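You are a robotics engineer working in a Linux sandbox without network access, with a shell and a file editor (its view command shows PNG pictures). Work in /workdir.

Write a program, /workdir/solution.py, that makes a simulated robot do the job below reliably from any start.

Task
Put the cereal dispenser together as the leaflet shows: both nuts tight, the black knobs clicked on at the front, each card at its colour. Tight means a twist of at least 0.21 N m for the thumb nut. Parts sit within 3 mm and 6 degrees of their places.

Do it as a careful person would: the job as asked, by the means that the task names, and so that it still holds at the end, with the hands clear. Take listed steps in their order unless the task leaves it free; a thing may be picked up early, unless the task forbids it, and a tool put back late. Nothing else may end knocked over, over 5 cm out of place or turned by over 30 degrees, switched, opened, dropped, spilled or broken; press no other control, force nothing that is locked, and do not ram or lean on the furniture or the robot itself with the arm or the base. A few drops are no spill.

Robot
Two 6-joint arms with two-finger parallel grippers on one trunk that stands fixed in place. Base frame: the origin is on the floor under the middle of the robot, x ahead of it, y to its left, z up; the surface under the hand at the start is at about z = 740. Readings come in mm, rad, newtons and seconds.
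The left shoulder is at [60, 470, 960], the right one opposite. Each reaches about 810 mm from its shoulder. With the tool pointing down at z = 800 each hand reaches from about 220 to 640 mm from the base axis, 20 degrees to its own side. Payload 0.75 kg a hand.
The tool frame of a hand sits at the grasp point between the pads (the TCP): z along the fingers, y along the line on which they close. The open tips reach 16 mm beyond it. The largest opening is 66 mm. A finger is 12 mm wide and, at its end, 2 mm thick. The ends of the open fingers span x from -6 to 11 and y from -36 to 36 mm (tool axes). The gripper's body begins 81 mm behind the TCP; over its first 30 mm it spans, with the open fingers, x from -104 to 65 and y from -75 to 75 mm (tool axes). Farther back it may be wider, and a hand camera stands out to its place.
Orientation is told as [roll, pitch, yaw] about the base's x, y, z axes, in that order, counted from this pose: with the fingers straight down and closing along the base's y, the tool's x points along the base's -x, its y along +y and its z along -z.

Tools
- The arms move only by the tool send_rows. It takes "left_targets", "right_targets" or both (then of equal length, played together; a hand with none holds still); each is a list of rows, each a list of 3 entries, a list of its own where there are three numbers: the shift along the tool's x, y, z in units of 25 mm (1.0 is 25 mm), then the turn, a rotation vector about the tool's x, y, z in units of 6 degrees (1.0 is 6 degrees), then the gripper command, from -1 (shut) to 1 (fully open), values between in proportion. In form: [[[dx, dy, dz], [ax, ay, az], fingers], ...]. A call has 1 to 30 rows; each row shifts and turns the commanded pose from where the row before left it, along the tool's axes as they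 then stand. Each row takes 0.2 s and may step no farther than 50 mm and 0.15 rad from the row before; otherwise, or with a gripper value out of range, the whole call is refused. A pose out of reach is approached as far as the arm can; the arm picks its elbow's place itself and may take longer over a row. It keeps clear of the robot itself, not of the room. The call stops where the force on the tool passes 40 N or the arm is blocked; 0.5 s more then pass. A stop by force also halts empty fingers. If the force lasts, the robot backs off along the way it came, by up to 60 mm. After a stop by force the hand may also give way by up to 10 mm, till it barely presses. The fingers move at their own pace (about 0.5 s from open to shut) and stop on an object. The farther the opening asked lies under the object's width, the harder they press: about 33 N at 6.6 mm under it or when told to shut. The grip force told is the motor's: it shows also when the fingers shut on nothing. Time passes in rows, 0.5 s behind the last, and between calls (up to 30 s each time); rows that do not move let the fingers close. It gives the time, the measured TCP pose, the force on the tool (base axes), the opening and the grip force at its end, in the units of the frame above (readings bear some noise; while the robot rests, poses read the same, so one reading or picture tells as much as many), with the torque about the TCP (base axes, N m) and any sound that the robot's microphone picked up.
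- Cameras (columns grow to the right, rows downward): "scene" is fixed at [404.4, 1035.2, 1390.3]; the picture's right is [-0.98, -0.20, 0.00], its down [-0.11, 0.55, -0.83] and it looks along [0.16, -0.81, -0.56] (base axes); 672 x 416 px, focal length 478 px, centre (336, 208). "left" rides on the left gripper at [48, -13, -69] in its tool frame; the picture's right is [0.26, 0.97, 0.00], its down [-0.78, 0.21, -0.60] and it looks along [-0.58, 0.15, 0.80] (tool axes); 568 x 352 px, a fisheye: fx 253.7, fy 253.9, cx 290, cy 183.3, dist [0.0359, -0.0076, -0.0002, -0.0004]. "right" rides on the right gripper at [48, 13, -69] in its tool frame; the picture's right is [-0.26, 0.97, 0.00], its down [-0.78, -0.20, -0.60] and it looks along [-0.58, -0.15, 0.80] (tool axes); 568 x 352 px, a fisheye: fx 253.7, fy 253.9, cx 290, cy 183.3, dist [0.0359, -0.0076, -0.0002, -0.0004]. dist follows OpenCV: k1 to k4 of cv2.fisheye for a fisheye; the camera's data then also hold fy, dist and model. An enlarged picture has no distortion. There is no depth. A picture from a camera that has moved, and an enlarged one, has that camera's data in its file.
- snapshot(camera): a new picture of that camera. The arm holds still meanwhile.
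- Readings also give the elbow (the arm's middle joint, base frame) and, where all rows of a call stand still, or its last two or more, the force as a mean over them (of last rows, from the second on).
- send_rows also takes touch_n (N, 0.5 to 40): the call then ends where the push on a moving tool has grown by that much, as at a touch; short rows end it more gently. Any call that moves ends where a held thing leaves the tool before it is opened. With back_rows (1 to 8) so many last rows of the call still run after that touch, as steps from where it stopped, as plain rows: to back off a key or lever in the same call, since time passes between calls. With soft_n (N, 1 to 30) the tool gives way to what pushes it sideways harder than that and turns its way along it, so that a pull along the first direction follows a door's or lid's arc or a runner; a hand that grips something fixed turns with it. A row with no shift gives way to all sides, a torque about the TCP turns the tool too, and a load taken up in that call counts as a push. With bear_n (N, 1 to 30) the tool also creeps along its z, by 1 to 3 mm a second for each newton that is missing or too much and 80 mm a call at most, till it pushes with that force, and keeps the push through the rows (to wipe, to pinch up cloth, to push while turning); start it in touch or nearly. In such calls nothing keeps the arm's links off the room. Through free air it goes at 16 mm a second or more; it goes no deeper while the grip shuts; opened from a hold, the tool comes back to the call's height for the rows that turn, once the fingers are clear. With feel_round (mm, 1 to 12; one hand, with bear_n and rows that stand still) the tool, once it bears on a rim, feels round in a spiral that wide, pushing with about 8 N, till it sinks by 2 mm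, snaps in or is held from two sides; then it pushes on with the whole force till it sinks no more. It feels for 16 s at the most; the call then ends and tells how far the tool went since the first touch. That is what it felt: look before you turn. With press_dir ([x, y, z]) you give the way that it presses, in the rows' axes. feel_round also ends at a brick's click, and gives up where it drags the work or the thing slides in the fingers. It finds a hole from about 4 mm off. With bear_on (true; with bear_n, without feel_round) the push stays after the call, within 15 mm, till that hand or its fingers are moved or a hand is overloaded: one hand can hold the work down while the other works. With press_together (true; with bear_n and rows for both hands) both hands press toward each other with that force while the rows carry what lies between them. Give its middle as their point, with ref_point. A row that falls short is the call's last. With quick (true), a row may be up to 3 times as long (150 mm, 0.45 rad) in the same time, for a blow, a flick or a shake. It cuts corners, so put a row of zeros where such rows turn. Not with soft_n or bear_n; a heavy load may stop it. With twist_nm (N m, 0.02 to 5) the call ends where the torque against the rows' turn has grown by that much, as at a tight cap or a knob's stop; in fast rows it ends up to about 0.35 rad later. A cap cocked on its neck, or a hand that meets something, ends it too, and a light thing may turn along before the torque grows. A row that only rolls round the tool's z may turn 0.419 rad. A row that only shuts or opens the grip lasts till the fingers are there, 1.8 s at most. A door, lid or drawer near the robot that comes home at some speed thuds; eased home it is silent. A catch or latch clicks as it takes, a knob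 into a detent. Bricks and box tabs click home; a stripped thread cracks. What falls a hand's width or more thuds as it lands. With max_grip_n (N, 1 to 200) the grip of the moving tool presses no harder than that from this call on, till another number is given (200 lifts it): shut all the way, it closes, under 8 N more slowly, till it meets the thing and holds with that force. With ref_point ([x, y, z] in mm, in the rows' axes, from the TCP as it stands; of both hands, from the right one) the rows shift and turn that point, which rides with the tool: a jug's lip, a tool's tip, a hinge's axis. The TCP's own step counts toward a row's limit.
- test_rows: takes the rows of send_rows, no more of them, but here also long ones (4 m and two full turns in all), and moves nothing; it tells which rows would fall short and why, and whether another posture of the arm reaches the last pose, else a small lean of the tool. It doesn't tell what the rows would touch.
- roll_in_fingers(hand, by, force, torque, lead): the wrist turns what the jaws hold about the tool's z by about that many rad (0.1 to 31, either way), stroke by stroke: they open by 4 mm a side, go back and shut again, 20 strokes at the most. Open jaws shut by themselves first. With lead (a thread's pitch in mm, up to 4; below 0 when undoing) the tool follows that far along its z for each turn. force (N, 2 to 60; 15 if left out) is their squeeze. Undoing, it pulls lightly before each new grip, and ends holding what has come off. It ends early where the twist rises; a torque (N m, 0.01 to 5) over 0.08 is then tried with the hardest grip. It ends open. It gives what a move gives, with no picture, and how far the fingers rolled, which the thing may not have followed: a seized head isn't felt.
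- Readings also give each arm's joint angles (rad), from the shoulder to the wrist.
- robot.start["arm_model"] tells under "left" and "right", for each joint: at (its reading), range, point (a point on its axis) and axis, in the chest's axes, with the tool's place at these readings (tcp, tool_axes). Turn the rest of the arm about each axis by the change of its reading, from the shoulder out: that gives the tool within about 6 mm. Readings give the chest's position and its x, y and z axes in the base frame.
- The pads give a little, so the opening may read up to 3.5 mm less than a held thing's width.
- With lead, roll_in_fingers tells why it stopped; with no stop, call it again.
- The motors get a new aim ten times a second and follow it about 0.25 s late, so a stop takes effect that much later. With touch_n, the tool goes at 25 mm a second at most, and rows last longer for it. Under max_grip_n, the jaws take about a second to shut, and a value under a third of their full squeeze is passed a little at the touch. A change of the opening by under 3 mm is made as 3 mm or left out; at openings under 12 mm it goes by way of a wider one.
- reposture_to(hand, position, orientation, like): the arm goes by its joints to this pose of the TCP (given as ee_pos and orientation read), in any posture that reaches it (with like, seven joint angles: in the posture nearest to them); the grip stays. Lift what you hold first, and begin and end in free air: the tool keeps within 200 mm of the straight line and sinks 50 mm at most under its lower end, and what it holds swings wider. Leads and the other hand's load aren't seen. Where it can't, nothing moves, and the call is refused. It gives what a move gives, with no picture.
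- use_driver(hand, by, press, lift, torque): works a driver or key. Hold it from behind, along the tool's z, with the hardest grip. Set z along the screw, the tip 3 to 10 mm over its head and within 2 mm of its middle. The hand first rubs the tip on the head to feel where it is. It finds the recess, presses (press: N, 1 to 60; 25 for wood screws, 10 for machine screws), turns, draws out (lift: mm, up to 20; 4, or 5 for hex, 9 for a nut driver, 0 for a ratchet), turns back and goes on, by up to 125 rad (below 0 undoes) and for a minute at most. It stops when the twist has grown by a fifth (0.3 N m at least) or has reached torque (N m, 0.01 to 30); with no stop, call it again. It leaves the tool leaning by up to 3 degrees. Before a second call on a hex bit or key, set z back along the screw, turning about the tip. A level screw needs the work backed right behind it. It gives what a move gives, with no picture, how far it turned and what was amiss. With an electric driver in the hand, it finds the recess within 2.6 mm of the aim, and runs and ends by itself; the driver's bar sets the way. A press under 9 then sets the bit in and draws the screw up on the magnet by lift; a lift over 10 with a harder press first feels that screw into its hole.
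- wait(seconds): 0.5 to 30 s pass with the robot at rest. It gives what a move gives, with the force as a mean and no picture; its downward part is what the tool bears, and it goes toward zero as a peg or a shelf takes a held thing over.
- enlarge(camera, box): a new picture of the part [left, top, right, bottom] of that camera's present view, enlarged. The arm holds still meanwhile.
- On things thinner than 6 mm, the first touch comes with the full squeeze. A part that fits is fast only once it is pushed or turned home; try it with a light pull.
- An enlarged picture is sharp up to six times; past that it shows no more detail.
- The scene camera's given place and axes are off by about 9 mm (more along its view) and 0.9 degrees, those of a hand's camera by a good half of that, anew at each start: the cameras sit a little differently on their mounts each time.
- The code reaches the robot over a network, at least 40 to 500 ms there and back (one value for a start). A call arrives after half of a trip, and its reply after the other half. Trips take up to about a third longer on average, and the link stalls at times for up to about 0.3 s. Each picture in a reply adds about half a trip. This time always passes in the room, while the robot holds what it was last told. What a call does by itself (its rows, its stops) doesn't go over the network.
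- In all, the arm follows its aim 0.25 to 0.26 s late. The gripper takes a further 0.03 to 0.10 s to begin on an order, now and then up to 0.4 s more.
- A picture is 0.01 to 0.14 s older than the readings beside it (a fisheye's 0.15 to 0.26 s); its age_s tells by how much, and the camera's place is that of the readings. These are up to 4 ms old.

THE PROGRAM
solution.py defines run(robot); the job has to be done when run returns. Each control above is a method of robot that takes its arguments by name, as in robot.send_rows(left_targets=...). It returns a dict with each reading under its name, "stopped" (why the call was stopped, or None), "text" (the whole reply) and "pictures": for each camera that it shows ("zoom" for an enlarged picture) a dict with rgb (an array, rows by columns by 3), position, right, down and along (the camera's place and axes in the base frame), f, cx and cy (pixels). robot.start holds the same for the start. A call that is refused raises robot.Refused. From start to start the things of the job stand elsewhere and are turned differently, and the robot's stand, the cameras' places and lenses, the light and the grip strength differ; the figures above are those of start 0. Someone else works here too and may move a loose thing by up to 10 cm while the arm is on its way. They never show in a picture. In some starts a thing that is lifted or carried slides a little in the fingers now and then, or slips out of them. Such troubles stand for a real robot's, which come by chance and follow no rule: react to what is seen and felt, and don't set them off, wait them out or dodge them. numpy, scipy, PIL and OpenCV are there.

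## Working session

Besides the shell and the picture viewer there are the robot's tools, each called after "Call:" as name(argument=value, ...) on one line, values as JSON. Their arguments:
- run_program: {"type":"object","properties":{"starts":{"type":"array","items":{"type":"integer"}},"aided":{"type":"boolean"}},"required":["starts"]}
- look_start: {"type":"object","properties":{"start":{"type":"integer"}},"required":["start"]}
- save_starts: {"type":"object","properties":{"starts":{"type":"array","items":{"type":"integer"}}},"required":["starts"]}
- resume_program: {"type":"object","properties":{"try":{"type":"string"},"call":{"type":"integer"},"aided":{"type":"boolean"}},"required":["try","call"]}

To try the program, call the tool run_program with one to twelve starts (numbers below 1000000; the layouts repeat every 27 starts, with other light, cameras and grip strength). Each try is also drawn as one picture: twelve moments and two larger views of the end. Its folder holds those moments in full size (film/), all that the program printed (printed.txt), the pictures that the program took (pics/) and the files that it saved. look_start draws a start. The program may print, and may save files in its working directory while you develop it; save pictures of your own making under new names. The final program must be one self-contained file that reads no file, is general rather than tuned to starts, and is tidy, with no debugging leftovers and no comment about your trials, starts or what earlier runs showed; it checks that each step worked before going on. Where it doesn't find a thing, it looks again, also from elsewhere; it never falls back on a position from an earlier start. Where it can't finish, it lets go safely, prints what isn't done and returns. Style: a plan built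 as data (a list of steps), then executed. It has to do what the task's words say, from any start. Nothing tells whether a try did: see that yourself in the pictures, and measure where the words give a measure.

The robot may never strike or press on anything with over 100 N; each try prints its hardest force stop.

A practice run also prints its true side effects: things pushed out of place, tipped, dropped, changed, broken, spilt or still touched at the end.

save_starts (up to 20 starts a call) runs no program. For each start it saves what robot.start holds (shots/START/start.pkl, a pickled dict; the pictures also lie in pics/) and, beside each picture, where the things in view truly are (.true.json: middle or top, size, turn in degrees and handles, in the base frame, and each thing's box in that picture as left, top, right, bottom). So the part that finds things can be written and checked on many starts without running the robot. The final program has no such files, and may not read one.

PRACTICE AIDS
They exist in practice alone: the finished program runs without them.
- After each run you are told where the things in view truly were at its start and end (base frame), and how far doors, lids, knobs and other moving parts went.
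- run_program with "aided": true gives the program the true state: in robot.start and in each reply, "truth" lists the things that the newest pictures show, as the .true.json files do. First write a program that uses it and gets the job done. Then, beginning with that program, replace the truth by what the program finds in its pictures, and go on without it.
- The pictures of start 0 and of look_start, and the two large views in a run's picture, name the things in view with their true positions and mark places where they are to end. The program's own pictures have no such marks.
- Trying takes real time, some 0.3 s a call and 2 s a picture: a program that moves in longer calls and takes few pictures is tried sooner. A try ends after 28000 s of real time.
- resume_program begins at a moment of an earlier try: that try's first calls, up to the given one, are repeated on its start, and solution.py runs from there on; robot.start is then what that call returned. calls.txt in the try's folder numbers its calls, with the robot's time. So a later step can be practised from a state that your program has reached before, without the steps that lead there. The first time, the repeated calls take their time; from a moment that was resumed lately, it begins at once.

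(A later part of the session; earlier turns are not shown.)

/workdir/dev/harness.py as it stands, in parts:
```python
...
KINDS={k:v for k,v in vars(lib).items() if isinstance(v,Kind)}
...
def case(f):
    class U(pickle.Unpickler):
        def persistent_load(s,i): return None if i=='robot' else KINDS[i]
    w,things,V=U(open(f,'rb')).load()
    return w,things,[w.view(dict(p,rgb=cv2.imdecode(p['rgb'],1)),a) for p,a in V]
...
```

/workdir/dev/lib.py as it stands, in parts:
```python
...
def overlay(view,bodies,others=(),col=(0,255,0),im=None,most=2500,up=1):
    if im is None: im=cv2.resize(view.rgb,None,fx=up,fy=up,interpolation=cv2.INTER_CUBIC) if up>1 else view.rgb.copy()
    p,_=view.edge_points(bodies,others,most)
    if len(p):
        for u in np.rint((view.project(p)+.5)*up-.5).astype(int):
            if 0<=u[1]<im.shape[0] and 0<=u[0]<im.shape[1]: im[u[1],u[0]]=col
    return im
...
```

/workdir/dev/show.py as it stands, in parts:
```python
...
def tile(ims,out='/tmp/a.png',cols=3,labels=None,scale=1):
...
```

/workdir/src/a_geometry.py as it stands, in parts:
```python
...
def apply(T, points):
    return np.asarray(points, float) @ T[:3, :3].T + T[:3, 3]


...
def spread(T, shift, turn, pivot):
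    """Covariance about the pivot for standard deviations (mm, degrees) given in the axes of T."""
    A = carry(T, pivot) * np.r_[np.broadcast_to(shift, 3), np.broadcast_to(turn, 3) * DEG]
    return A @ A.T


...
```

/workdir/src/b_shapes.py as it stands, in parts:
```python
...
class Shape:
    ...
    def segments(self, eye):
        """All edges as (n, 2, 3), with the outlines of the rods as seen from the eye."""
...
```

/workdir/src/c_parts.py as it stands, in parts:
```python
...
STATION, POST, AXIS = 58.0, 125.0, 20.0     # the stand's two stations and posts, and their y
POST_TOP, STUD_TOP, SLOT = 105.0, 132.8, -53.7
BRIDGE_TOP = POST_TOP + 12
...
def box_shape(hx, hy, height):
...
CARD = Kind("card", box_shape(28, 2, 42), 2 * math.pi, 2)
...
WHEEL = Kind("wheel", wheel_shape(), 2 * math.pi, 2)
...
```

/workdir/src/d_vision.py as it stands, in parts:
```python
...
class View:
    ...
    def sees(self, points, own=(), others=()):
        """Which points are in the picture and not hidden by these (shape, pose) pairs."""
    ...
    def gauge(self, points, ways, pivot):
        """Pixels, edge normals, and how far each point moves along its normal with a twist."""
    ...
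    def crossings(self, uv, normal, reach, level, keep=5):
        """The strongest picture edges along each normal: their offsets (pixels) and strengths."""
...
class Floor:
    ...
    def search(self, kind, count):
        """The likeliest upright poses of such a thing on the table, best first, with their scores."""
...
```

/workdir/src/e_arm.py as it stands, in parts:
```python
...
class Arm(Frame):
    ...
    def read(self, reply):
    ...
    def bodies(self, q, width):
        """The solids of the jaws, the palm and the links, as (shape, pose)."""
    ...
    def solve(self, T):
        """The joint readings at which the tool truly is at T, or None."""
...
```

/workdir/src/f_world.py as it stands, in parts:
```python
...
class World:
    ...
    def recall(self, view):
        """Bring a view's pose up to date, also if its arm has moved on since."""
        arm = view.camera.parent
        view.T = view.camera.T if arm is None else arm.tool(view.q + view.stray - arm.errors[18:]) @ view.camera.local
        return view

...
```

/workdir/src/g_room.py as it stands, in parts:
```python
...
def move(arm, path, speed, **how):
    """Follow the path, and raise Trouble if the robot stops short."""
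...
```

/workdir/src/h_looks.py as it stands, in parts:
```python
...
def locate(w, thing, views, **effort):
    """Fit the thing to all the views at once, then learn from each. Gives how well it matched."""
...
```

Call:
run_program(starts=[3,7,9,11])

```text
start 3: the program ran to its end; ended at 662 s after 396 calls; force stops 0; side effects: none; picture: runs/020_start3/film.png
truly, at the start (base frame, mm): cereal stand middle [621.0, -138.0, 806.0], turned 176.0 degrees; crumb pan middle [313.0, -86.0, 749.0], turned -84.0 degrees; bridge board middle [410.0, -100.0, 746.0], turned -95.0 degrees; cereal chute middle [336.0, 237.0, 782.0], turned 100.0 degrees; paddle wheel middle [397.0, 130.0, 760.0], turned -118.0 degrees; cereal hopper middle [529.0, 137.0, 789.0], turned -120.0 degrees; hopper lid middle [484.0, 384.0, 756.0], turned -15.0 degrees; cereal chute middle [519.0, -270.0, 782.0], turned 49.0 degrees; paddle wheel middle [384.0, -329.0, 760.0], turned -95.0 degrees; cereal hopper middle [690.0, -310.0, 789.0], turned -73.0 degrees; hopper lid middle [592.0, -519.0, 756.0], turned 136.0 degrees; name card middle [344.0, -462.0, 766.0], turned -64.0 degrees; name card middle [387.0, -441.0, 766.0], turned -64.0 degrees; thumb nut middle [324.0, 53.0, 747.0], turned -95.0 degrees; wheel knob middle [460.0, 241.0, 751.0], turned -132.0 degrees; thumb nut middle [306.0, -260.0, 747.0], turned 66.0 degrees
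truly, at the end (base frame, mm): cereal stand middle [418.0, -5.0, 806.0], turned -91.0 degrees; crumb pan middle [437.0, -6.0, 756.0], turned -91.0 degrees; bridge board middle [438.0, -6.0, 851.0], turned -91.0 degrees; cereal chute middle [336.0, 237.0, 782.0], turned 100.0 degrees; paddle wheel middle [591.0, 474.0, 760.0], turned -104.0 degrees; cereal hopper middle [578.0, 217.0, 789.0], turned -120.0 degrees; hopper lid middle [484.0, 384.0, 756.0], turned -15.0 degrees; cereal chute middle [519.0, -270.0, 782.0], turned 49.0 degrees; paddle wheel middle [384.0, -329.0, 760.0], turned -95.0 degrees; cereal hopper middle [690.0, -310.0, 789.0], turned -73.0 degrees; hopper lid middle [592.0, -519.0, 756.0], turned 136.0 degrees; name card middle [365.0, 53.0, 769.0], turned -91.0 degrees; name card middle [363.0, -63.0, 769.0], turned -91.0 degrees; thumb nut middle [307.0, 105.0, 747.0], turned -93.0 degrees; wheel knob middle [460.0, 241.0, 751.0], turned -132.0 degrees; thumb nut middle [306.0, -260.0, 747.0], turned 66.0 degrees

start 7: the program ran to its end; ended at 602 s after 415 calls; force stops 0; side effects: none; picture: runs/020_start7/film.png
truly, at the start (base frame, mm): cereal stand middle [486.0, 124.0, 806.0], turned -87.0 degrees; crumb pan middle [284.0, 95.0, 749.0], turned -92.0 degrees; bridge board middle [361.0, 80.0, 746.0], turned -90.0 degrees; cereal chute middle [491.0, 362.0, 782.0], turned 146.0 degrees; paddle wheel middle [341.0, 282.0, 760.0], turned -91.0 degrees; cereal hopper middle [637.0, 115.0, 789.0], turned 12.0 degrees; hopper lid middle [578.0, 478.0, 756.0], turned -90.0 degrees; cereal chute middle [461.0, -115.0, 782.0], turned -94.0 degrees; paddle wheel middle [359.0, -117.0, 760.0], turned -88.0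 degrees; cereal hopper middle [564.0, -120.0, 789.0], turned -81.0 degrees; hopper lid middle [529.0, -301.0, 756.0], turned -111.0 degrees; name card middle [369.0, -338.0, 766.0], turned -125.0 degrees; name card middle [408.0, -366.0, 766.0], turned -125.0 degrees; thumb nut middle [251.0, 242.0, 747.0], turned -120.0 degrees; wheel knob middle [397.0, 397.0, 751.0], turned 73.0 degrees; thumb nut middle [250.0, -57.0, 747.0], turned -86.0 degrees
truly, at the end (base frame, mm): cereal stand middle [432.0, 4.0, 806.0], turned -89.0 degrees; crumb pan middle [451.0, 3.0, 756.0], turned -89.0 degrees; bridge board middle [452.0, 5.0, 851.0], turned 91.0 degrees; cereal chute middle [491.0, 362.0, 782.0], turned 146.0 degrees; paddle wheel middle [341.0, 282.0, 760.0], turned -91.0 degrees; cereal hopper middle [637.0, 115.0, 789.0], turned 12.0 degrees; hopper lid middle [578.0, 478.0, 756.0], turned -90.0 degrees; cereal chute middle [429.0, -246.0, 782.0], turned -60.0 degrees; paddle wheel middle [284.0, -119.0, 760.0], turned -30.0 degrees; cereal hopper middle [316.0, -246.0, 789.0], turned -59.0 degrees; hopper lid middle [529.0, -301.0, 756.0], turned -111.0 degrees; name card middle [377.0, 60.0, 769.0], turned -89.0 degrees; name card middle [380.0, -55.0, 769.0], turned -89.0 degrees; thumb nut middle [251.0, 242.0, 747.0], turned -120.0 degrees; wheel knob middle [397.0, 397.0, 751.0], turned 73.0 degrees; thumb nut middle [250.0, -57.0, 747.0], turned -86.0 degrees
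stand within reach: the left arm stopped: stopped in row 5 (left hand): the held thing left the tool; the commanded pose is now the measured one
stand within reach: the hopper has been moved

start 9: the program ran to its end; ended at 404 s after 212 calls; force stops 0; side effects: none; picture: runs/020_start9/film.png
truly, at the start (base frame, mm): cereal stand middle [622.0, -99.0, 806.0], turned -178.0 degrees; crumb pan middle [305.0, -14.0, 749.0], turned -90.0 degrees; bridge board middle [405.0, 11.0, 746.0], turned -91.0 degrees; cereal chute middle [390.0, 280.0, 782.0], turned 176.0 degrees; paddle wheel middle [339.0, 206.0, 760.0], turned -93.0 degrees; cereal hopper middle [571.0, 157.0, 789.0], turned 148.0 degrees; hopper lid middle [527.0, 431.0, 756.0], turned 159.0 degrees; cereal chute middle [476.0, -527.0, 782.0], turned -20.0 degrees; paddle wheel middle [364.0, -239.0, 760.0], turned -79.0 degrees; cereal hopper middle [557.0, -245.0, 789.0], turned 177.0 degrees; hopper lid middle [635.0, -431.0, 756.0], turned 159.0 degrees; name card middle [323.0, -357.0, 766.0], turned -83.0 degrees; name card middle [370.0, -351.0, 766.0], turned -83.0 degrees; thumb nut middle [316.0, 130.0, 747.0], turned -99.0 degrees; wheel knob middle [467.0, 206.0, 751.0], turned 4.0 degrees; thumb nut middle [367.0, -167.0, 747.0], turned -27.0 degrees
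truly, at the end (base frame, mm): cereal stand middle [431.0, -101.0, 806.0], turned -179.0 degrees; crumb pan middle [312.0, 370.0, 749.0], turned 45.0 degrees; bridge board middle [538.0, 294.0, 746.0], turned -30.0 degrees; cereal chute middle [390.0, 280.0, 782.0], turned 176.0 degrees; paddle wheel middle [339.0, 206.0, 760.0], turned -93.0 degrees; cereal hopper middle [571.0, 157.0, 789.0], turned 148.0 degrees; hopper lid middle [527.0, 431.0, 756.0], turned 159.0 degrees; cereal chute middle [476.0, -527.0, 782.0], turned -20.0 degrees; paddle wheel middle [364.0, -239.0, 760.0], turned -79.0 degrees; cereal hopper middle [557.0, -245.0, 789.0], turned 177.0 degrees; hopper lid middle [635.0, -431.0, 756.0], turned 159.0 degrees; name card middle [323.0, -357.0, 766.0], turned -83.0 degrees; name card middle [370.0, -351.0, 766.0], turned -83.0 degrees; thumb nut middle [316.0, 130.0, 747.0], turned -99.0 degrees; wheel knob middle [467.0, 206.0, 751.0], turned 4.0 degrees; thumb nut middle [458.0, -360.0, 747.0], turned -59.0 degrees
stand within reach: the stand has been moved
stand within reach: the stand has been moved
stand within reach: the stand has been moved
stand within reach: the stand has been moved
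stand within reach: the stand has been moved
stand within reach: the stand has been moved

start 11: the program ran to its end; ended at 252 s after 135 calls; force stops 0; side effects: none; picture: runs/020_start11/film.png
truly, at the start (base frame, mm): cereal stand middle [644.0, -172.0, 806.0], turned -22.0 degrees; crumb pan middle [314.0, -181.0, 749.0], turned -88.0 degrees; bridge board middle [424.0, -150.0, 746.0], turned -90.0 degrees; cereal chute middle [473.0, 48.0, 782.0], turned -99.0 degrees; paddle wheel middle [371.0, 85.0, 760.0], turned -60.0 degrees; cereal hopper middle [603.0, 99.0, 789.0], turned -18.0 degrees; hopper lid middle [600.0, 255.0, 756.0], turned 135.0 degrees; cereal chute middle [320.0, -474.0, 782.0], turned 74.0 degrees; paddle wheel middle [344.0, -391.0, 760.0], turned -92.0 degrees; cereal hopper middle [628.0, -422.0, 789.0], turned -62.0 degrees; hopper lid middle [691.0, -586.0, 756.0], turned -127.0 degrees; name card middle [457.0, -441.0, 766.0], turned -93.0 degrees; name card middle [505.0, -444.0, 766.0], turned -93.0 degrees; thumb nut middle [301.0, -31.0, 747.0], turned -9.0 degrees; wheel knob middle [487.0, 148.0, 751.0], turned -85.0 degrees; thumb nut middle [317.0, -325.0, 747.0], turned -117.0 degrees
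truly, at the end (base frame, mm): cereal stand middle [644.0, -172.0, 806.0], turned -22.0 degrees; crumb pan middle [314.0, -181.0, 749.0], turned -88.0 degrees; bridge board middle [445.0, -583.0, 746.0], turned -165.0 degrees; cereal chute middle [448.0, 262.0, 782.0], turned -105.0 degrees; paddle wheel middle [288.0, 232.0, 760.0], turned -135.0 degrees; cereal hopper middle [603.0, 99.0, 789.0], turned -18.0 degrees; hopper lid middle [600.0, 255.0, 756.0], turned 135.0 degrees; cereal chute middle [320.0, -474.0, 782.0], turned 74.0 degrees; paddle wheel middle [344.0, -391.0, 760.0], turned -92.0 degrees; cereal hopper middle [628.0, -422.0, 789.0], turned -62.0 degrees; hopper lid middle [691.0, -586.0, 756.0], turned -127.0 degrees; name card middle [457.0, -441.0, 766.0], turned -93.0 degrees; name card middle [505.0, -444.0, 766.0], turned -93.0 degrees; thumb nut middle [301.0, -31.0, 747.0], turned -9.0 degrees; wheel knob middle [487.0, 148.0, 751.0], turned -85.0 degrees; thumb nut middle [317.0, -325.0, 747.0], turned -117.0 degrees
stand within reach: the stand has been moved
stand within reach: the stand has been moved
stand within reach: the stand has been moved
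stand within reach: the stand has been moved
stand within reach: the stand has been moved
stand within reach: the stand has been moved
```

```bash
cd /workdir; W=130 dev/lg 020_start3 'STEP|placed|poised|lowered|sink|check fit|TROUBLE|CALL|SOUND' | awk '/STEP 2/{f=1} f'; W=130 dev/lg 020_start7 'STEP|placed|poised|TROUBLE|CALL|SOUND'
```

```text
[249 453s] STEP 2 crumb pan in its recess
[266 493s] check fit pan [5.08 1.72 23.56 0.68 1.11 -0.92]
[270 495s] check fit pan [3.72 1.35 15.68 0.61 -0.72 -0.37]
[274 498s] check fit pan [-0.58 4.15 9.53 0.35 0.03 0.16]
[275 500s] poised [0. 0.] 0.4 [-1.35 -1.34 9.4 -0.75 0.75 0. ]
[276 501s] lowered [1. 0.5 0.96 -0.27 0.09 -0.05] [-3.6 3.5 2.8]
[277 502s] sink -3 [0.73 0.37 -0.68 -0.02 -0.16 -0.04] [-14.3 16.6 1.7]
[280 502s] check fit pan [1.08 0.56 -0.78 -0.46 -0.19 -0.08]
[285 506s] placed pan [1. 0.92 -2.14 -0.57 0.05 0.03]
[285 506s] STEP 3 telling the cards' colours
[293 517s] STEP 4 left card in its slot
[310 556s] check fit card [3.31 -2.72 25.4 0.34 0.17 0.61]
[313 558s] check fit card [1.38 0.63 13.3 -0.54 0.11 0. ]
[316 562s] poised [0. 0.] 0.2 [-1.6 0.84 16.12 0.29 0.15 0.09]
[317 563s] lowered [0.56 -0.42 6.72 -0.05 -0.45 0.07] [2.4 5.3 3.9]
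[318 564s] lowered [0.83 -1.02 5.7 -0.14 -0.55 0.1 ] [-5.6 -6.7 3.5]
[319 566s] sink -1.3 [0.76 -0.58 -2.27 -0.11 0.09 0.06] [8.3 16.8 9.8]
[321 566s] check fit card [0.28 -0.77 -1.8 -0.25 -0.16 0.47]
[325 570s] placed card [0.08 -0.93 -1.77 0.04 0.13 0.3 ]
[325 570s] STEP 5 right card in its slot
[338 594s] check fit card [4.06 -0.02 28.24 1.15 -0.91 0.58]
[341 596s] check fit card [1.61 0.64 13.88 0.09 0.28 0.16]
[344 600s] poised [0. 0.] 0.3 [-1.42 0.86 14.75 0.25 0.77 -0.1 ]
[345 601s] lowered [0.17 -0.84 6.31 -0.2 0.14 -0.01] [-6.4 -7.1 3.8]
[346 603s] sink -0.7 [-0.13 -0.74 -1.11 0.2 0.11 0.19] [-5.3 -8.9 3.3]
[348 603s] check fit card [0.27 -1.05 -1.46 -0.22 -0.23 0.48]
[352 606s] placed card [-0.1 -0.94 -2.54 -1.07 0.59 0.31]
[352 606s] STEP 6 bridge on the posts
[370 634s] check fit bridge [-1.55 1.21 36.69 0.33 0.44 0.28]
[375 641s] poised [0. 0.] 0.4 [0.15 -0.44 30.13 0.34 0.04 -0.05]
[376 642s] lowered [-0.33 -0.18 24.46 0.61 0.39 0.03] [0.8 2. 2.7]
[377 644s] lowered [-0.34 -0.18 24.37 0.61 0.4 0.03] [1.4 2.3 3. ]
[383 651s] poised [-0.44 0.41] 0.4 [0.03 -0.12 32.99 0.11 0.23 0.06]
[384 652s] lowered [-0.88 0.56 23.86 0.6 0.93 0.16] [-10.7 -11.1 -0.1]
[385 654s] sink 16.9 [-0.24 0.28 17.01 -0.1 -0.07 0.21] [16. 18.9 -2.8]
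[386 655s] sink 10.0 [-0.89 0.46 8.89 -0.01 0.02 0.05] [-10.7 -11.1 -0.5]
[387 656s] sink 1.9 [-0.74 0.18 3.39 0.01 0.03 0.05] [1.4 2.8 3.2]
[388 658s] sink -3 [-0.77 -0.08 -0.23 -0.05 0.05 0.03] [1.8 3.8 5.7]
[391 658s] check fit bridge [-0.58 -0.07 -0.52 -0.2 -0.77 -0.08]
[396 662s] placed bridge [-0.68 0.19 -1.39 -0.3 0.01 -0.25]
== 020_start7
[0 0s] STEP 0 finding the parts
[45 84s] STEP 1 stand within reach
[58 121s] CALL send_rows stopped in row 5 (left hand): the held thing left the tool; the commanded pose is now the measured one | 
[58 121s] TROUBLE stand within reach the left arm stopped: stopped in row 5 (left hand): the held thing left the tool; the command
[89 169s] TROUBLE stand within reach the hopper has been moved
[183 308s] STEP 2 crumb pan in its recess
[211 352s] poised [0. 0.] 0.7 [1.12 -1.69 9.24 0.26 0.11 -0.07]
[221 359s] placed pan [-0.25 1.15 -1.99 0.04 0.16 -0.18]
[221 359s] STEP 3 telling the cards' colours
[228 372s] STEP 4 left card in its slot
[257 417s] poised [0. 0.] 1.0 [-1.21 2.02 17.08 0.61 0.14 -0.34]
[265 427s] poised [-0.44 0.41] 0.3 [-2.02 1.64 15.52 0.37 0.35 0.14]
[274 438s] poised [0.07 -0.85] 1.4 [-0.72 1.34 15.28 0.14 -0.1 0.24]
[280 441s] poised [0.63 0.82] 0.2 [-1.15 2.27 16.87 0.41 0.71 0.16]
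[289 453s] poised [-1.18 -0.21] 0.8 [-2.53 0.18 16.47 0.36 0.76 0.08]
[298 464s] poised [1.13 -0.72] 0.8 [0.24 0.63 13.19 0.58 0.23 -0.2 ]
[314 479s] poised [-0.38 1.42] 1.7 [-0.88 0.44 13.62 0.37 0.19 0.01]
[325 486s] placed card [0.5 -1. -1.35 -0.58 0.11 0. ]
[325 486s] STEP 5 right card in its slot
[351 520s] poised [0. 0.] 1.5 [-1.04 2.68 17.68 0.92 0.38 0.2 ]
[358 529s] poised [-0.44 0.41] 0.4 [-2.13 2.02 17.3 0.67 0.5 -0.09]
[367 540s] poised [0.07 -0.85] 0.7 [-0.82 0.8 14.26 0.26 0.13 0.01]
[377 547s] placed card [-0.77 -0.42 -2.07 0.1 0.84 -0.17]
[377 547s] STEP 6 bridge on the posts
[403 592s] poised [0. 0.] 0.4 [0.37 0.55 30.38 0.23 -0.36 -0.07]
[415 602s] placed bridge [-0.7 -0.35 -1.09 0.32 0.09 0.16]
```

```bash
cd /workdir; grep -B3 -A12 -m1 'TROUBLE' runs/020_start9/log.txt | cut -c1-250 | sed -E 's/ +/ /g';  grep -B3 -A12 -m1 'TROUBLE' runs/020_start11/log.txt | cut -c1-250 | sed -E 's/ +/ /g'; ls runs/020_start9/*.jpg runs/020_start11/*.jpg | tr '\n' ' ' | sed 's#runs/020_##g'
```

```text
[185 344s 290w] . see stand all 0.00 0.00 [0. 0. 0. 0. 0. 0.]
[187 348s 293w] . candidates stand 0.30/0.65@[436. -99.] 0.19/0.36@[502. -98.] 0.17/0.17@[435. -40.]
[187 348s 293w] found again stand [436. -99.] 0.65
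[187 348s 293w] TROUBLE stand within reach the stand has been moved
[189 351s 295w] drags (-1, array([ 388., 5., -124.]), []) (1, array([438., -27., -93.]), ['hopper']) (-1, array([431., -0., -89.]), ['hopper'])
[190 355s 298w] . see stand all 0.00 0.00 [0. 0. 0. 0. 0. 0.]
[192 360s 301w] . candidates stand 0.30/0.66@[ 436. -100.] 0.20/0.36@[500. -99.] 0.17/0.17@[435. -40.]
[192 360s 301w] found again stand [ 436. -100.] 0.66
[192 360s 301w] TROUBLE stand within reach the stand has been moved
[194 362s 303w] drags (-1, array([ 388., 5., -124.]), []) (1, array([438., -27., -93.]), ['hopper']) (-1, array([431., -0., -89.]), ['hopper'])
[195 366s 306w] . see stand all 0.00 0.00 [0. 0. 0. 0. 0. 0.]
[197 371s 310w] . candidates stand 0.29/0.65@[436. -99.] 0.19/0.36@[499. -98.] 0.16/0.37@[ 379. -100.]
[197 371s 310w] found again stand [436. -99.] 0.65
[197 371s 310w] TROUBLE stand within reach the stand has been moved
[199 373s 312w] drags (-1, array([ 388., 5., -124.]), []) (1, array([438., -27., -93.]), ['hopper']) (-1, array([431., -0., -89.]), ['hopper'])
[200 378s 315w] . see stand all 0.00 0.00 [0. 0. 0. 0. 0. 0.]
[102 191s 175w] . see stand all 0.00 0.00 [0. 0. 0. 0. 0. 0.]
[105 195s 179w] . candidates stand 0.44/0.60@[ 648. -171.] 0.24/0.32@[ 592. -148.] 0.25/0.29@[ 702. -193.]
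[105 195s 179w] found again stand [ 648. -171.] 0.6
[105 195s 179w] TROUBLE stand within reach the stand has been moved
[107 198s 181w] drags (-1, array([516., -27., -45.]), []) (1, array([434., -43., -86.]), ['knob']) (-1, array([435., -1., -87.]), ['knob'])
[108 203s 184w] . see stand all 0.00 0.00 [0. 0. 0. 0. 0. 0.]
[111 207s 187w] . candidates stand 0.43/0.60@[ 648. -171.] 0.23/0.31@[ 593. -148.] 0.25/0.29@[ 703. -193.]
[111 207s 188w] found again stand [ 648. -171.] 0.6
[111 207s 188w] TROUBLE stand within reach the stand has been moved
[113 209s 189w] drags (-1, array([516., -27., -45.]), []) (1, array([434., -43., -86.]), ['knob']) (-1, array([435., -1., -87.]), ['knob'])
[114 214s 192w] . see stand all 0.00 0.00 [0. 0. 0. 0. 0. 0.]
[117 218s 196w] . candidates stand 0.44/0.58@[ 648. -171.] 0.25/0.32@[ 590. -148.] 0.26/0.30@[ 703. -193.]
[117 218s 196w] found again stand [ 648. -171.] 0.58
[117 218s 196w] TROUBLE stand within reach the stand has been moved
[119 221s 198w] drags (-1, array([516., -27., -45.]), []) (1, array([434., -43., -86.]), ['knob']) (-1, array([435., -1., -87.]), ['knob'])
[120 225s 200w] . see stand all 0.00 0.00 [0. 0. 0. 0. 0. 0.]
start11/v0046_survey.jpg start11/v0048_bridge.jpg start11/v0055_bridge.jpg start11/v0058_bridge.jpg start11/v0064_bridge.jpg start11/v0066_chute.jpg start11/v0074_chute.jpg start11/v0076_chute.jpg start11/v0082_chute.jpg start11/v0084_wheel.jpg start11/v0091_wheel.jpg start11/v0093_wheel.jpg start11/v0099_wheel.jpg start9/v0043_survey.jpg start9/v0046_bridge.jpg start9/v0056_bridge.jpg start9/v0058_bridge.jpg start9/v0064_bridge.jpg start9/v0067_pan.jpg start9/v0074_pan.jpg start9/v0077_pan.jpg start9/v0083_pan.jpg start9/v0085_nut.jpg start9/v0094_nut.jpg start9/v0096_nut.jpg start9/v0101_nut.jpg start9/v0105_stand.jpg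 start9/v0117_stand.jpg start9/v0124_stand.jpg start9/v0135_stand.jpg start9/v0142_stand.jpg start9/v0159_stand.jpg start9/v0165_stand.jpg start9/v0183_stand.jpg 
```

```bash
cd /workdir; cat dev/measure.py | head -60; ls runs/020_start3/case* | wc -l; du -sh runs/020_start3; grep -B12 -A8 -m1 'left the tool' runs/020_start7/log.txt | cut -c1-220 | sed -E 's/ +/ /g'
```

```text
from pmodels import *
import lay
sys.path.insert(0,'/workdir')
def data(name):
    out=[]
    for run in ['005_start2','005_start12','005_start25','005_start16']+(['007_start12'] if name in('cereal stand','bridge board','crumb pan') else []):
        L=pickle.load(open(f'/workdir/runs/{run}/log.pkl','rb')); L=L[0] if isinstance(L,tuple) else L
        th=lay.layout(int(run.split('start')[1]))
        if name=='rack':
            c=[t for t in th if t['name']=='name card'][:2]; th=[dict(name='rack',centre=list((np.array(c[0]['centre'])+c[1]['centre'])/2),yaw=c[0]['yaw'])]
        for l in L:
            if 'dist' in l['pic']: continue
            if l['tag']==name or (name=='rack' and l['tag']=='name card') or l['tag']=='stand':
                v=View(l['pic'],blinds=BL(l))
                t=min([t for t in th if t['name']==name],key=lambda t:norm(v.project(np.array(t['centre']))-284))
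                out.append((v,on_table(*t['centre'][:2],t['yaw']*DEG),l))
    return out
def BL(l):
    s=Shape(); w=l.get('width',66)/2
    for k in(-1,1): s.solid([(x,k*(w+y),z) for x,y,z in[(-4,0,16),(8,0,16),(-4,2,16),(8,2,16),(-25,0,-60),(30,0,-60),(-25,22,-60),(30,22,-60),(-18,24,-40),(24,24,-40)]])
    import base
    C=inv(l['T'])@View(l['pic']).told
    return [(s,inv(C))]
def run(name,its=4,fix=()):
    f,p,per=G[name]; p=dict(p); D=[]
    for v,T,l in data(name):
        sh=f(p); c=T[:3,3]
        sc,T1=search([v],sh,(c[0]-35,c[0]+35,c[1]-35,c[1]+35),per,1,1.5)[0]
        y=yaw_of(T)+(wrap(yaw_of(T1)-yaw_of(T),per if name not in('cereal stand',) else math.pi) if per else 0)
        if abs(y-yaw_of(T))>.2: y=yaw_of(T)
        T1=on_table(T1[0,3],T1[1,3],y)
        r=fit([v],[(sh,T1)],c,spread(T1,(3,3,6),(3,3,3),c)); D.append([v,r.move@T1,r.match])
    keys=[k for k in p if k not in fix]
    for it in range(its):
        H=np.eye(len(keys))*.02; g=np.zeros(len(keys)); sh=f(p); shs=[f({**p,k:p[k]+.01}) for k in keys]
        med=np.median([d[2] for d in D])
        for d in D:
            v,T,m=d; c=T[:3,3]
            r=fit([v],[(sh,T)],c,spread(T,1.5,1.5,c)); T=d[1]=r.move@T; d[2]=r.match
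            if r.match<.8*med: continue
            eye=apply(inv(T),v.T[:3,3]); S=sh.segments(eye); dS=[(x.segments(eye)-S)/.01 for x in shs]
            ln=norm(S[:,1]-S[:,0],axis=1); e=np.concatenate([[i]*max(1,int(l/3)) for i,l in enumerate(ln)]); fr=np.concatenate([(np.arange(max(1,int(l/3)))+.5)/max(1,int(l/3)) for l in ln])[:,None]
            P=apply(T,S[e,0]*(1-fr)+S[e,1]*fr); ok=v.sees(P,[(sh,T)]); e,fr,P=e[ok],fr[ok],P[ok]
            W=(S[e,1]-S[e,0])@T[:3,:3].T; uv,n,J=v.gauge(P,W,c)
            Jp=np.array([(((x[e,0]*(1-fr)+x[e,1]*fr)@T[:3,:3].T)*J[:,:3]).sum(1) for x in dS]).T
            off,st=v.crossings(uv,n,14,0); px=norm(J[:,:3],axis=1); wd=np.hypot(.7,px*max(.2,.7*.6**it))
            w=(st*np.exp(-.5*(off/wd[:,None])**2))**2; tot=w.sum(1); pull=(w*off).sum(1)/(tot+1e-9); w=tot/(tot+.05)/np.hypot(1,.2*px)**2*.1
            A=np.c_[J,Jp]; HH=(A.T*w)@A+np.diag([.02]*3+[200]*3+[0]*len(keys)); gg=(A.T*w)@pull
            K=np.linalg.solve(HH[:6,:6],HH[:6,6:]); H+=HH[6:,6:]-HH[6:,:6]@K; g+=gg[6:]-K.T@gg[:6]
        dp=np.linalg.solve(H,g)*1.2
        for k,x in zip(keys,dp): p[k]+=x
    print(name,{k:round(float(x),1) for k,x in p.items()},'match',np.round(np.percentile([d[2] for d in D],[10,50,90]),2),len(D))
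    return p,D,f(p)
if __name__=='__main__':
    ims=[]
    for name in sys.argv[2:]:
        p,D,sh=run(name,8); D.sort(key=lambda d:-d[2]); n=int(sys.argv[1])
        ims+=[overlay(v,[(sh,T)]) for v,T,m in D[:max(n,len(D)*2//3):max(1,len(D)*2//3//n)][:n]]
    tile(ims,'/tmp/a.png',3)
56
101M	runs/020_start3
[45 84s 90w] . candidates hopper 0.28/0.39@[642. 114.] 0.26/0.37@[ 569. -121.] 0.12/0.15@[259. 571.]
[45 84s 92w] . candidates knob 0.55/0.72@[ 408. -185.] 0.56/0.71@[402. 396.] 0.37/0.34@[255. 242.] 0.29/0.30@[253. -57.]
[45 84s 92w] . candidates nut 0.50/0.59@[256. 241.] 0.42/0.55@[255. -58.] 0.17/0.49@[ 455. -711.]
[45 84s 93w] bri[366,79,0,90] sta[491,123,1,-87] whe[346,282,0,-91] lid[582,476,0,0] lid[532,-301,0,69] chu[466,-116,0,86] chu[496,361,0,146] rac[393,-353,0,-125] whe[363,-118,0,-88] pan[287,93,0,88] lea[661,420,0,-88] h
[45 84s 93w] STEP 1 stand within reach
[45 84s 94w] drags (1, array([ 455., 1., -101.]), ['bridge', 'chute', 'wheel', 'hopper']) (-1, array([432., -0., -89.]), ['bridge', 'chute', 'wheel', 'hopper'])
[45 84s 94w] aside bridge (np.float64(2.1), 'left', 0, array([368., 520.]))
[48 106s 106w] CREEP left 0.4 0.09 0.237
[48 106s 106w] . see bridge all 0.81 0.75 [ 0. -0.2 0.2 -0.1 0. -0. ] left 0.81 0.76/281 [ 0. -0.2 0.2 -0.1 0. -0. ] sceneZ 0.83 0.79/94 [ 0. -0. -0.1 0. -0. 0. ]
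[55 117s 112w] gripped bridge left tilt 0 miss 0.7 width 58.2 of 59 32.5
[57 119s 114w] . see bridge all 0.77 0.76 [ 0.1 -0.2 0.6 -0.2 -0.1 -0.4] left 0.78 0.76/275 [ 0.1 -0.1 0.2 0. -0.1 -0. ]
[57 119s 114w] in hand bridge [-0.2 0.1 -0.6 -0.2 -0.2 0.4] [0.74]
[58 121s 116w] CALL send_rows stopped in row 5 (left hand): the held thing left the tool; the commanded pose is now the measured one | left joints allow a turn about the tool's z of: [2.269, -3.665] stopped in row 5 (lef
[58 121s 116w] TROUBLE stand within reach the left arm stopped: stopped in row 5 (left hand): the held thing left the tool; the commanded pose is now the measured one
[65 130s 121w] . candidates bridge 0.42/0.77@[362. 80.]
[65 130s 121w] found again bridge [362. 80.] 0.77
[66 131s 122w] drags (1, array([ 455., 1., -101.]), ['bridge', 'chute', 'wheel', 'hopper']) (-1, array([432., -0., -89.]), ['bridge', 'chute', 'wheel', 'hopper'])
[66 131s 122w] aside bridge (np.float64(2.1), 'left', 0, array([368., 520.]))
[69 134s 125w] . see bridge all 0.80 0.76 [-0.1 -0.2 0.5 -0.1 0. 0. ] left 0.81 0.77/284 [-0.1 -0.2 0.4 -0.1 -0. -0. ] sceneZ 0.80 0.69/91 [ 0.1 0. -0. 0. -0. 0. ]
[73 140s 128w] gripped bridge left tilt 0 miss 0.6 width 58.2 of 59 33.2
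[75 142s 131w] . see bridge all 0.77 0.76 [ 0.1 0.6 -0.9 -0.1 -0.2 0.3] left 0.78 0.77/270 [ 0.1 0.3 -0.3 0. 0. 0. ]
```

```bash
cd /workdir; cat > dev/remodel.py <<'E'
from harness import *
import inspect
SRC=open('/workdir/src/c_parts.py').read()
GL=['STATION','POST','AXIS','POST_TOP','STUD_TOP','SLOT','PADDLES']
def maker(kind):
    if kind is CARD: body='def f():\n    return box_shape(28, 2, 42)\n'
    else: body=re.search(r'def %s_shape\(\):\n(.+\n)+'%kind.name,SRC).group(0).replace(kind.name+'_shape','f')
    p={g:getattr(lib,g) for g in GL if re.search(r'\b%s\b'%g,body)}
    def r(m):
        v=float(m.group(0))
        if v<1.2 or (v==6 and kind is WHEEL) or (v==3 and kind is WHEEL): return m.group(0)
        p[m.group(0)]=v; return f'p["{m.group(0)}"]'
    body=re.sub(r'(?<![\w.\[])\d+\.?\d*',r,body); body=body.replace('r if r > p["4"]','r if r > 5')
    for g in GL: body=re.sub(r'\b%s\b'%g,f'p["{g}"]',body)
    code=compile(body,'m','exec')
    def f(p):
        d=dict(vars(lib),p=p); exec(code,d); return d['f']()
    return f,p
def data(kind,runs,most):
    D=[]; fs=[f for r in runs for f in glob.glob(f'/workdir/runs/{r}*/case_*.pkl')]; np.random.default_rng(0).shuffle(fs)
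    for f in fs:
        w,things,views=case(f)
        for t in things:
            if t.kind is kind:
                if locate(w,t,views)<.33: continue
                D+=[[w.recall(v),t.T.copy(),1,w.bodies([t])] for v in views]
        if len(D)>=most: break
    return D
def run(kind,runs,most=70,its=6,fix=()):
    f,p=maker(kind); p0=dict(p); D=data(kind,runs,most); keys=[k for k in p if k not in fix]
    for it in range(its):
        H=np.eye(len(keys))*.3; g=np.array([.3*(p0[k]-p[k]) for k in keys]); sh=f(p); shs=[f({**p,k:p[k]+.01}) for k in keys]
        med=np.median([d[2] for d in D])
        for d in D:
            v,T,m,others=d; c=apply(T,sh.middle)
            r=fit([v],[(sh,T)],c,spread(T,1.,40/sh.radius,c),others,starts=4); T=d[1]=r.move@T; d[2]=r.match
            if it and r.match<.8*med or r.count<40: continue
            eye=apply(inv(T),v.T[:3,3]); S=sh.segments(eye); dS=[(x.segments(eye)-S)/.01 for x in shs]
            ln=norm(S[:,1]-S[:,0],axis=1); e=np.concatenate([[i]*max(1,int(l/2)) for i,l in enumerate(ln)]); fr=np.concatenate([(np.arange(max(1,int(l/2)))+.5)/max(1,int(l/2)) for l in ln])[:,None]
            P=apply(T,S[e,0]*(1-fr)+S[e,1]*fr); ok=v.sees(P,[(sh,T)],others); e,fr,P=e[ok],fr[ok],P[ok]
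            if len(P)<10: continue
            W=(S[e,1]-S[e,0])@T[:3,:3].T; uv,n,J=v.gauge(P,W,c)
            Jp=np.array([(((x[e,0]*(1-fr)+x[e,1]*fr)@T[:3,:3].T)*J[:,:3]).sum(1) for x in dS]).T
            off,st=v.crossings(uv,n,14,0); px=norm(J[:,:3],axis=1); wd=np.hypot(.7,px*max(.25,1.1*.65**it))
            w=(st*np.exp(-.5*(off/wd[:,None])**2))**2; tot=w.sum(1); pull=(w*off).sum(1)/(tot+1e-9); w=tot/(tot+.05)/np.hypot(1,.2*px)**2*.1
            A=np.c_[J,Jp]; HH=(A.T*w)@A+np.diag([.3]*3+[3000]*3+[0]*len(keys)); gg=(A.T*w)@pull
            K=np.linalg.solve(HH[:6,:6],HH[:6,6:]); H+=HH[6:,6:]-HH[6:,:6]@K; g+=gg[6:]-K.T@gg[:6]
        dp=np.linalg.solve(H,g)*1.2
        for k,x in zip(keys,dp): p[k]+=x
        if not it: m0=np.mean([d[2] for d in D])
    sd=np.sqrt(np.diag(np.linalg.inv(H)))
    print(kind.name,' '.join(f'{k}>{p[k]:.1f}({s:.1f})' for k,s in zip(keys,sd) if s<1.2),'match',round(m0,3),np.mean([d[2] for d in D]).round(3),len(D),flush=True)
    return p,D,f(p)
if __name__=='__main__':
    ims=[]
    for name in sys.argv[2:]:
        name,*fix=name.split(':')
        p,D,sh=run(KINDS[name],sys.argv[1].split(','),fix=fix); D=[d for d in D if not d[0].fisheye or name!='STAND']; D.sort(key=lambda d:-d[2])
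        ims+=[overlay(v,[(sh,T)],o,most=1200) for v,T,m,o in D[:len(D)*2//3:max(1,len(D)*2//9)][:3]]
    tile(ims,'/tmp/a.png',3)
E
cd dev; (time python3 remodel.py 020 STAND:143 ; cp /tmp/a.png /tmp/b.png) 2>&1 | tail -5 &  sleep 1; python3 remodel.py 020 PAN BRIDGE CARD 2>&1 | tail; wait
```

```text
stand STATION>58.0(0.1) POST>125.3(0.1) AXIS>20.0(0.1) POST_TOP>104.8(0.2) STUD_TOP>132.8(0.2) SLOT>-54.0(0.1) 65>64.8(0.0) 17.5>17.3(0.0) 18>19.7(0.1) 47.5>47.6(0.1) 12>13.7(0.1) 101>101.4(0.1) 29>29.2(0.1) 7.5>6.1(0.2) 28.6>28.6(0.2) 2.5>2.3(0.0) 65.2>65.3(0.1) 28>28.3(0.1) 3>5.4(0.1) 15>16.2(0.1) 9>8.9(0.0) 4>3.6(0.1) 3.4>3.0(0.1) match 0.662 0.714 71

real	0m25.202s
user	0m24.748s
sys	0m0.380s
pan 99.5>99.5(0.3) 27.5>27.6(0.1) 18>17.5(0.4) 100>99.5(0.4) 28>28.1(0.2) 1.5>1.8(0.5) 97.3>97.2(0.4) 25.3>24.7(0.1) 2.8>3.4(0.4) match 0.661 0.698 43
bridge STATION>58.0(0.1) POST>125.2(0.2) 141>141.1(0.1) 29.5>29.5(0.0) 23>23.1(0.0) 12>11.2(0.1) 4.6>4.2(0.1) match 0.756 0.792 56
card 28>27.9(0.1) 2>1.8(0.0) 42>42.0(0.2) match 0.727 0.752 69
```

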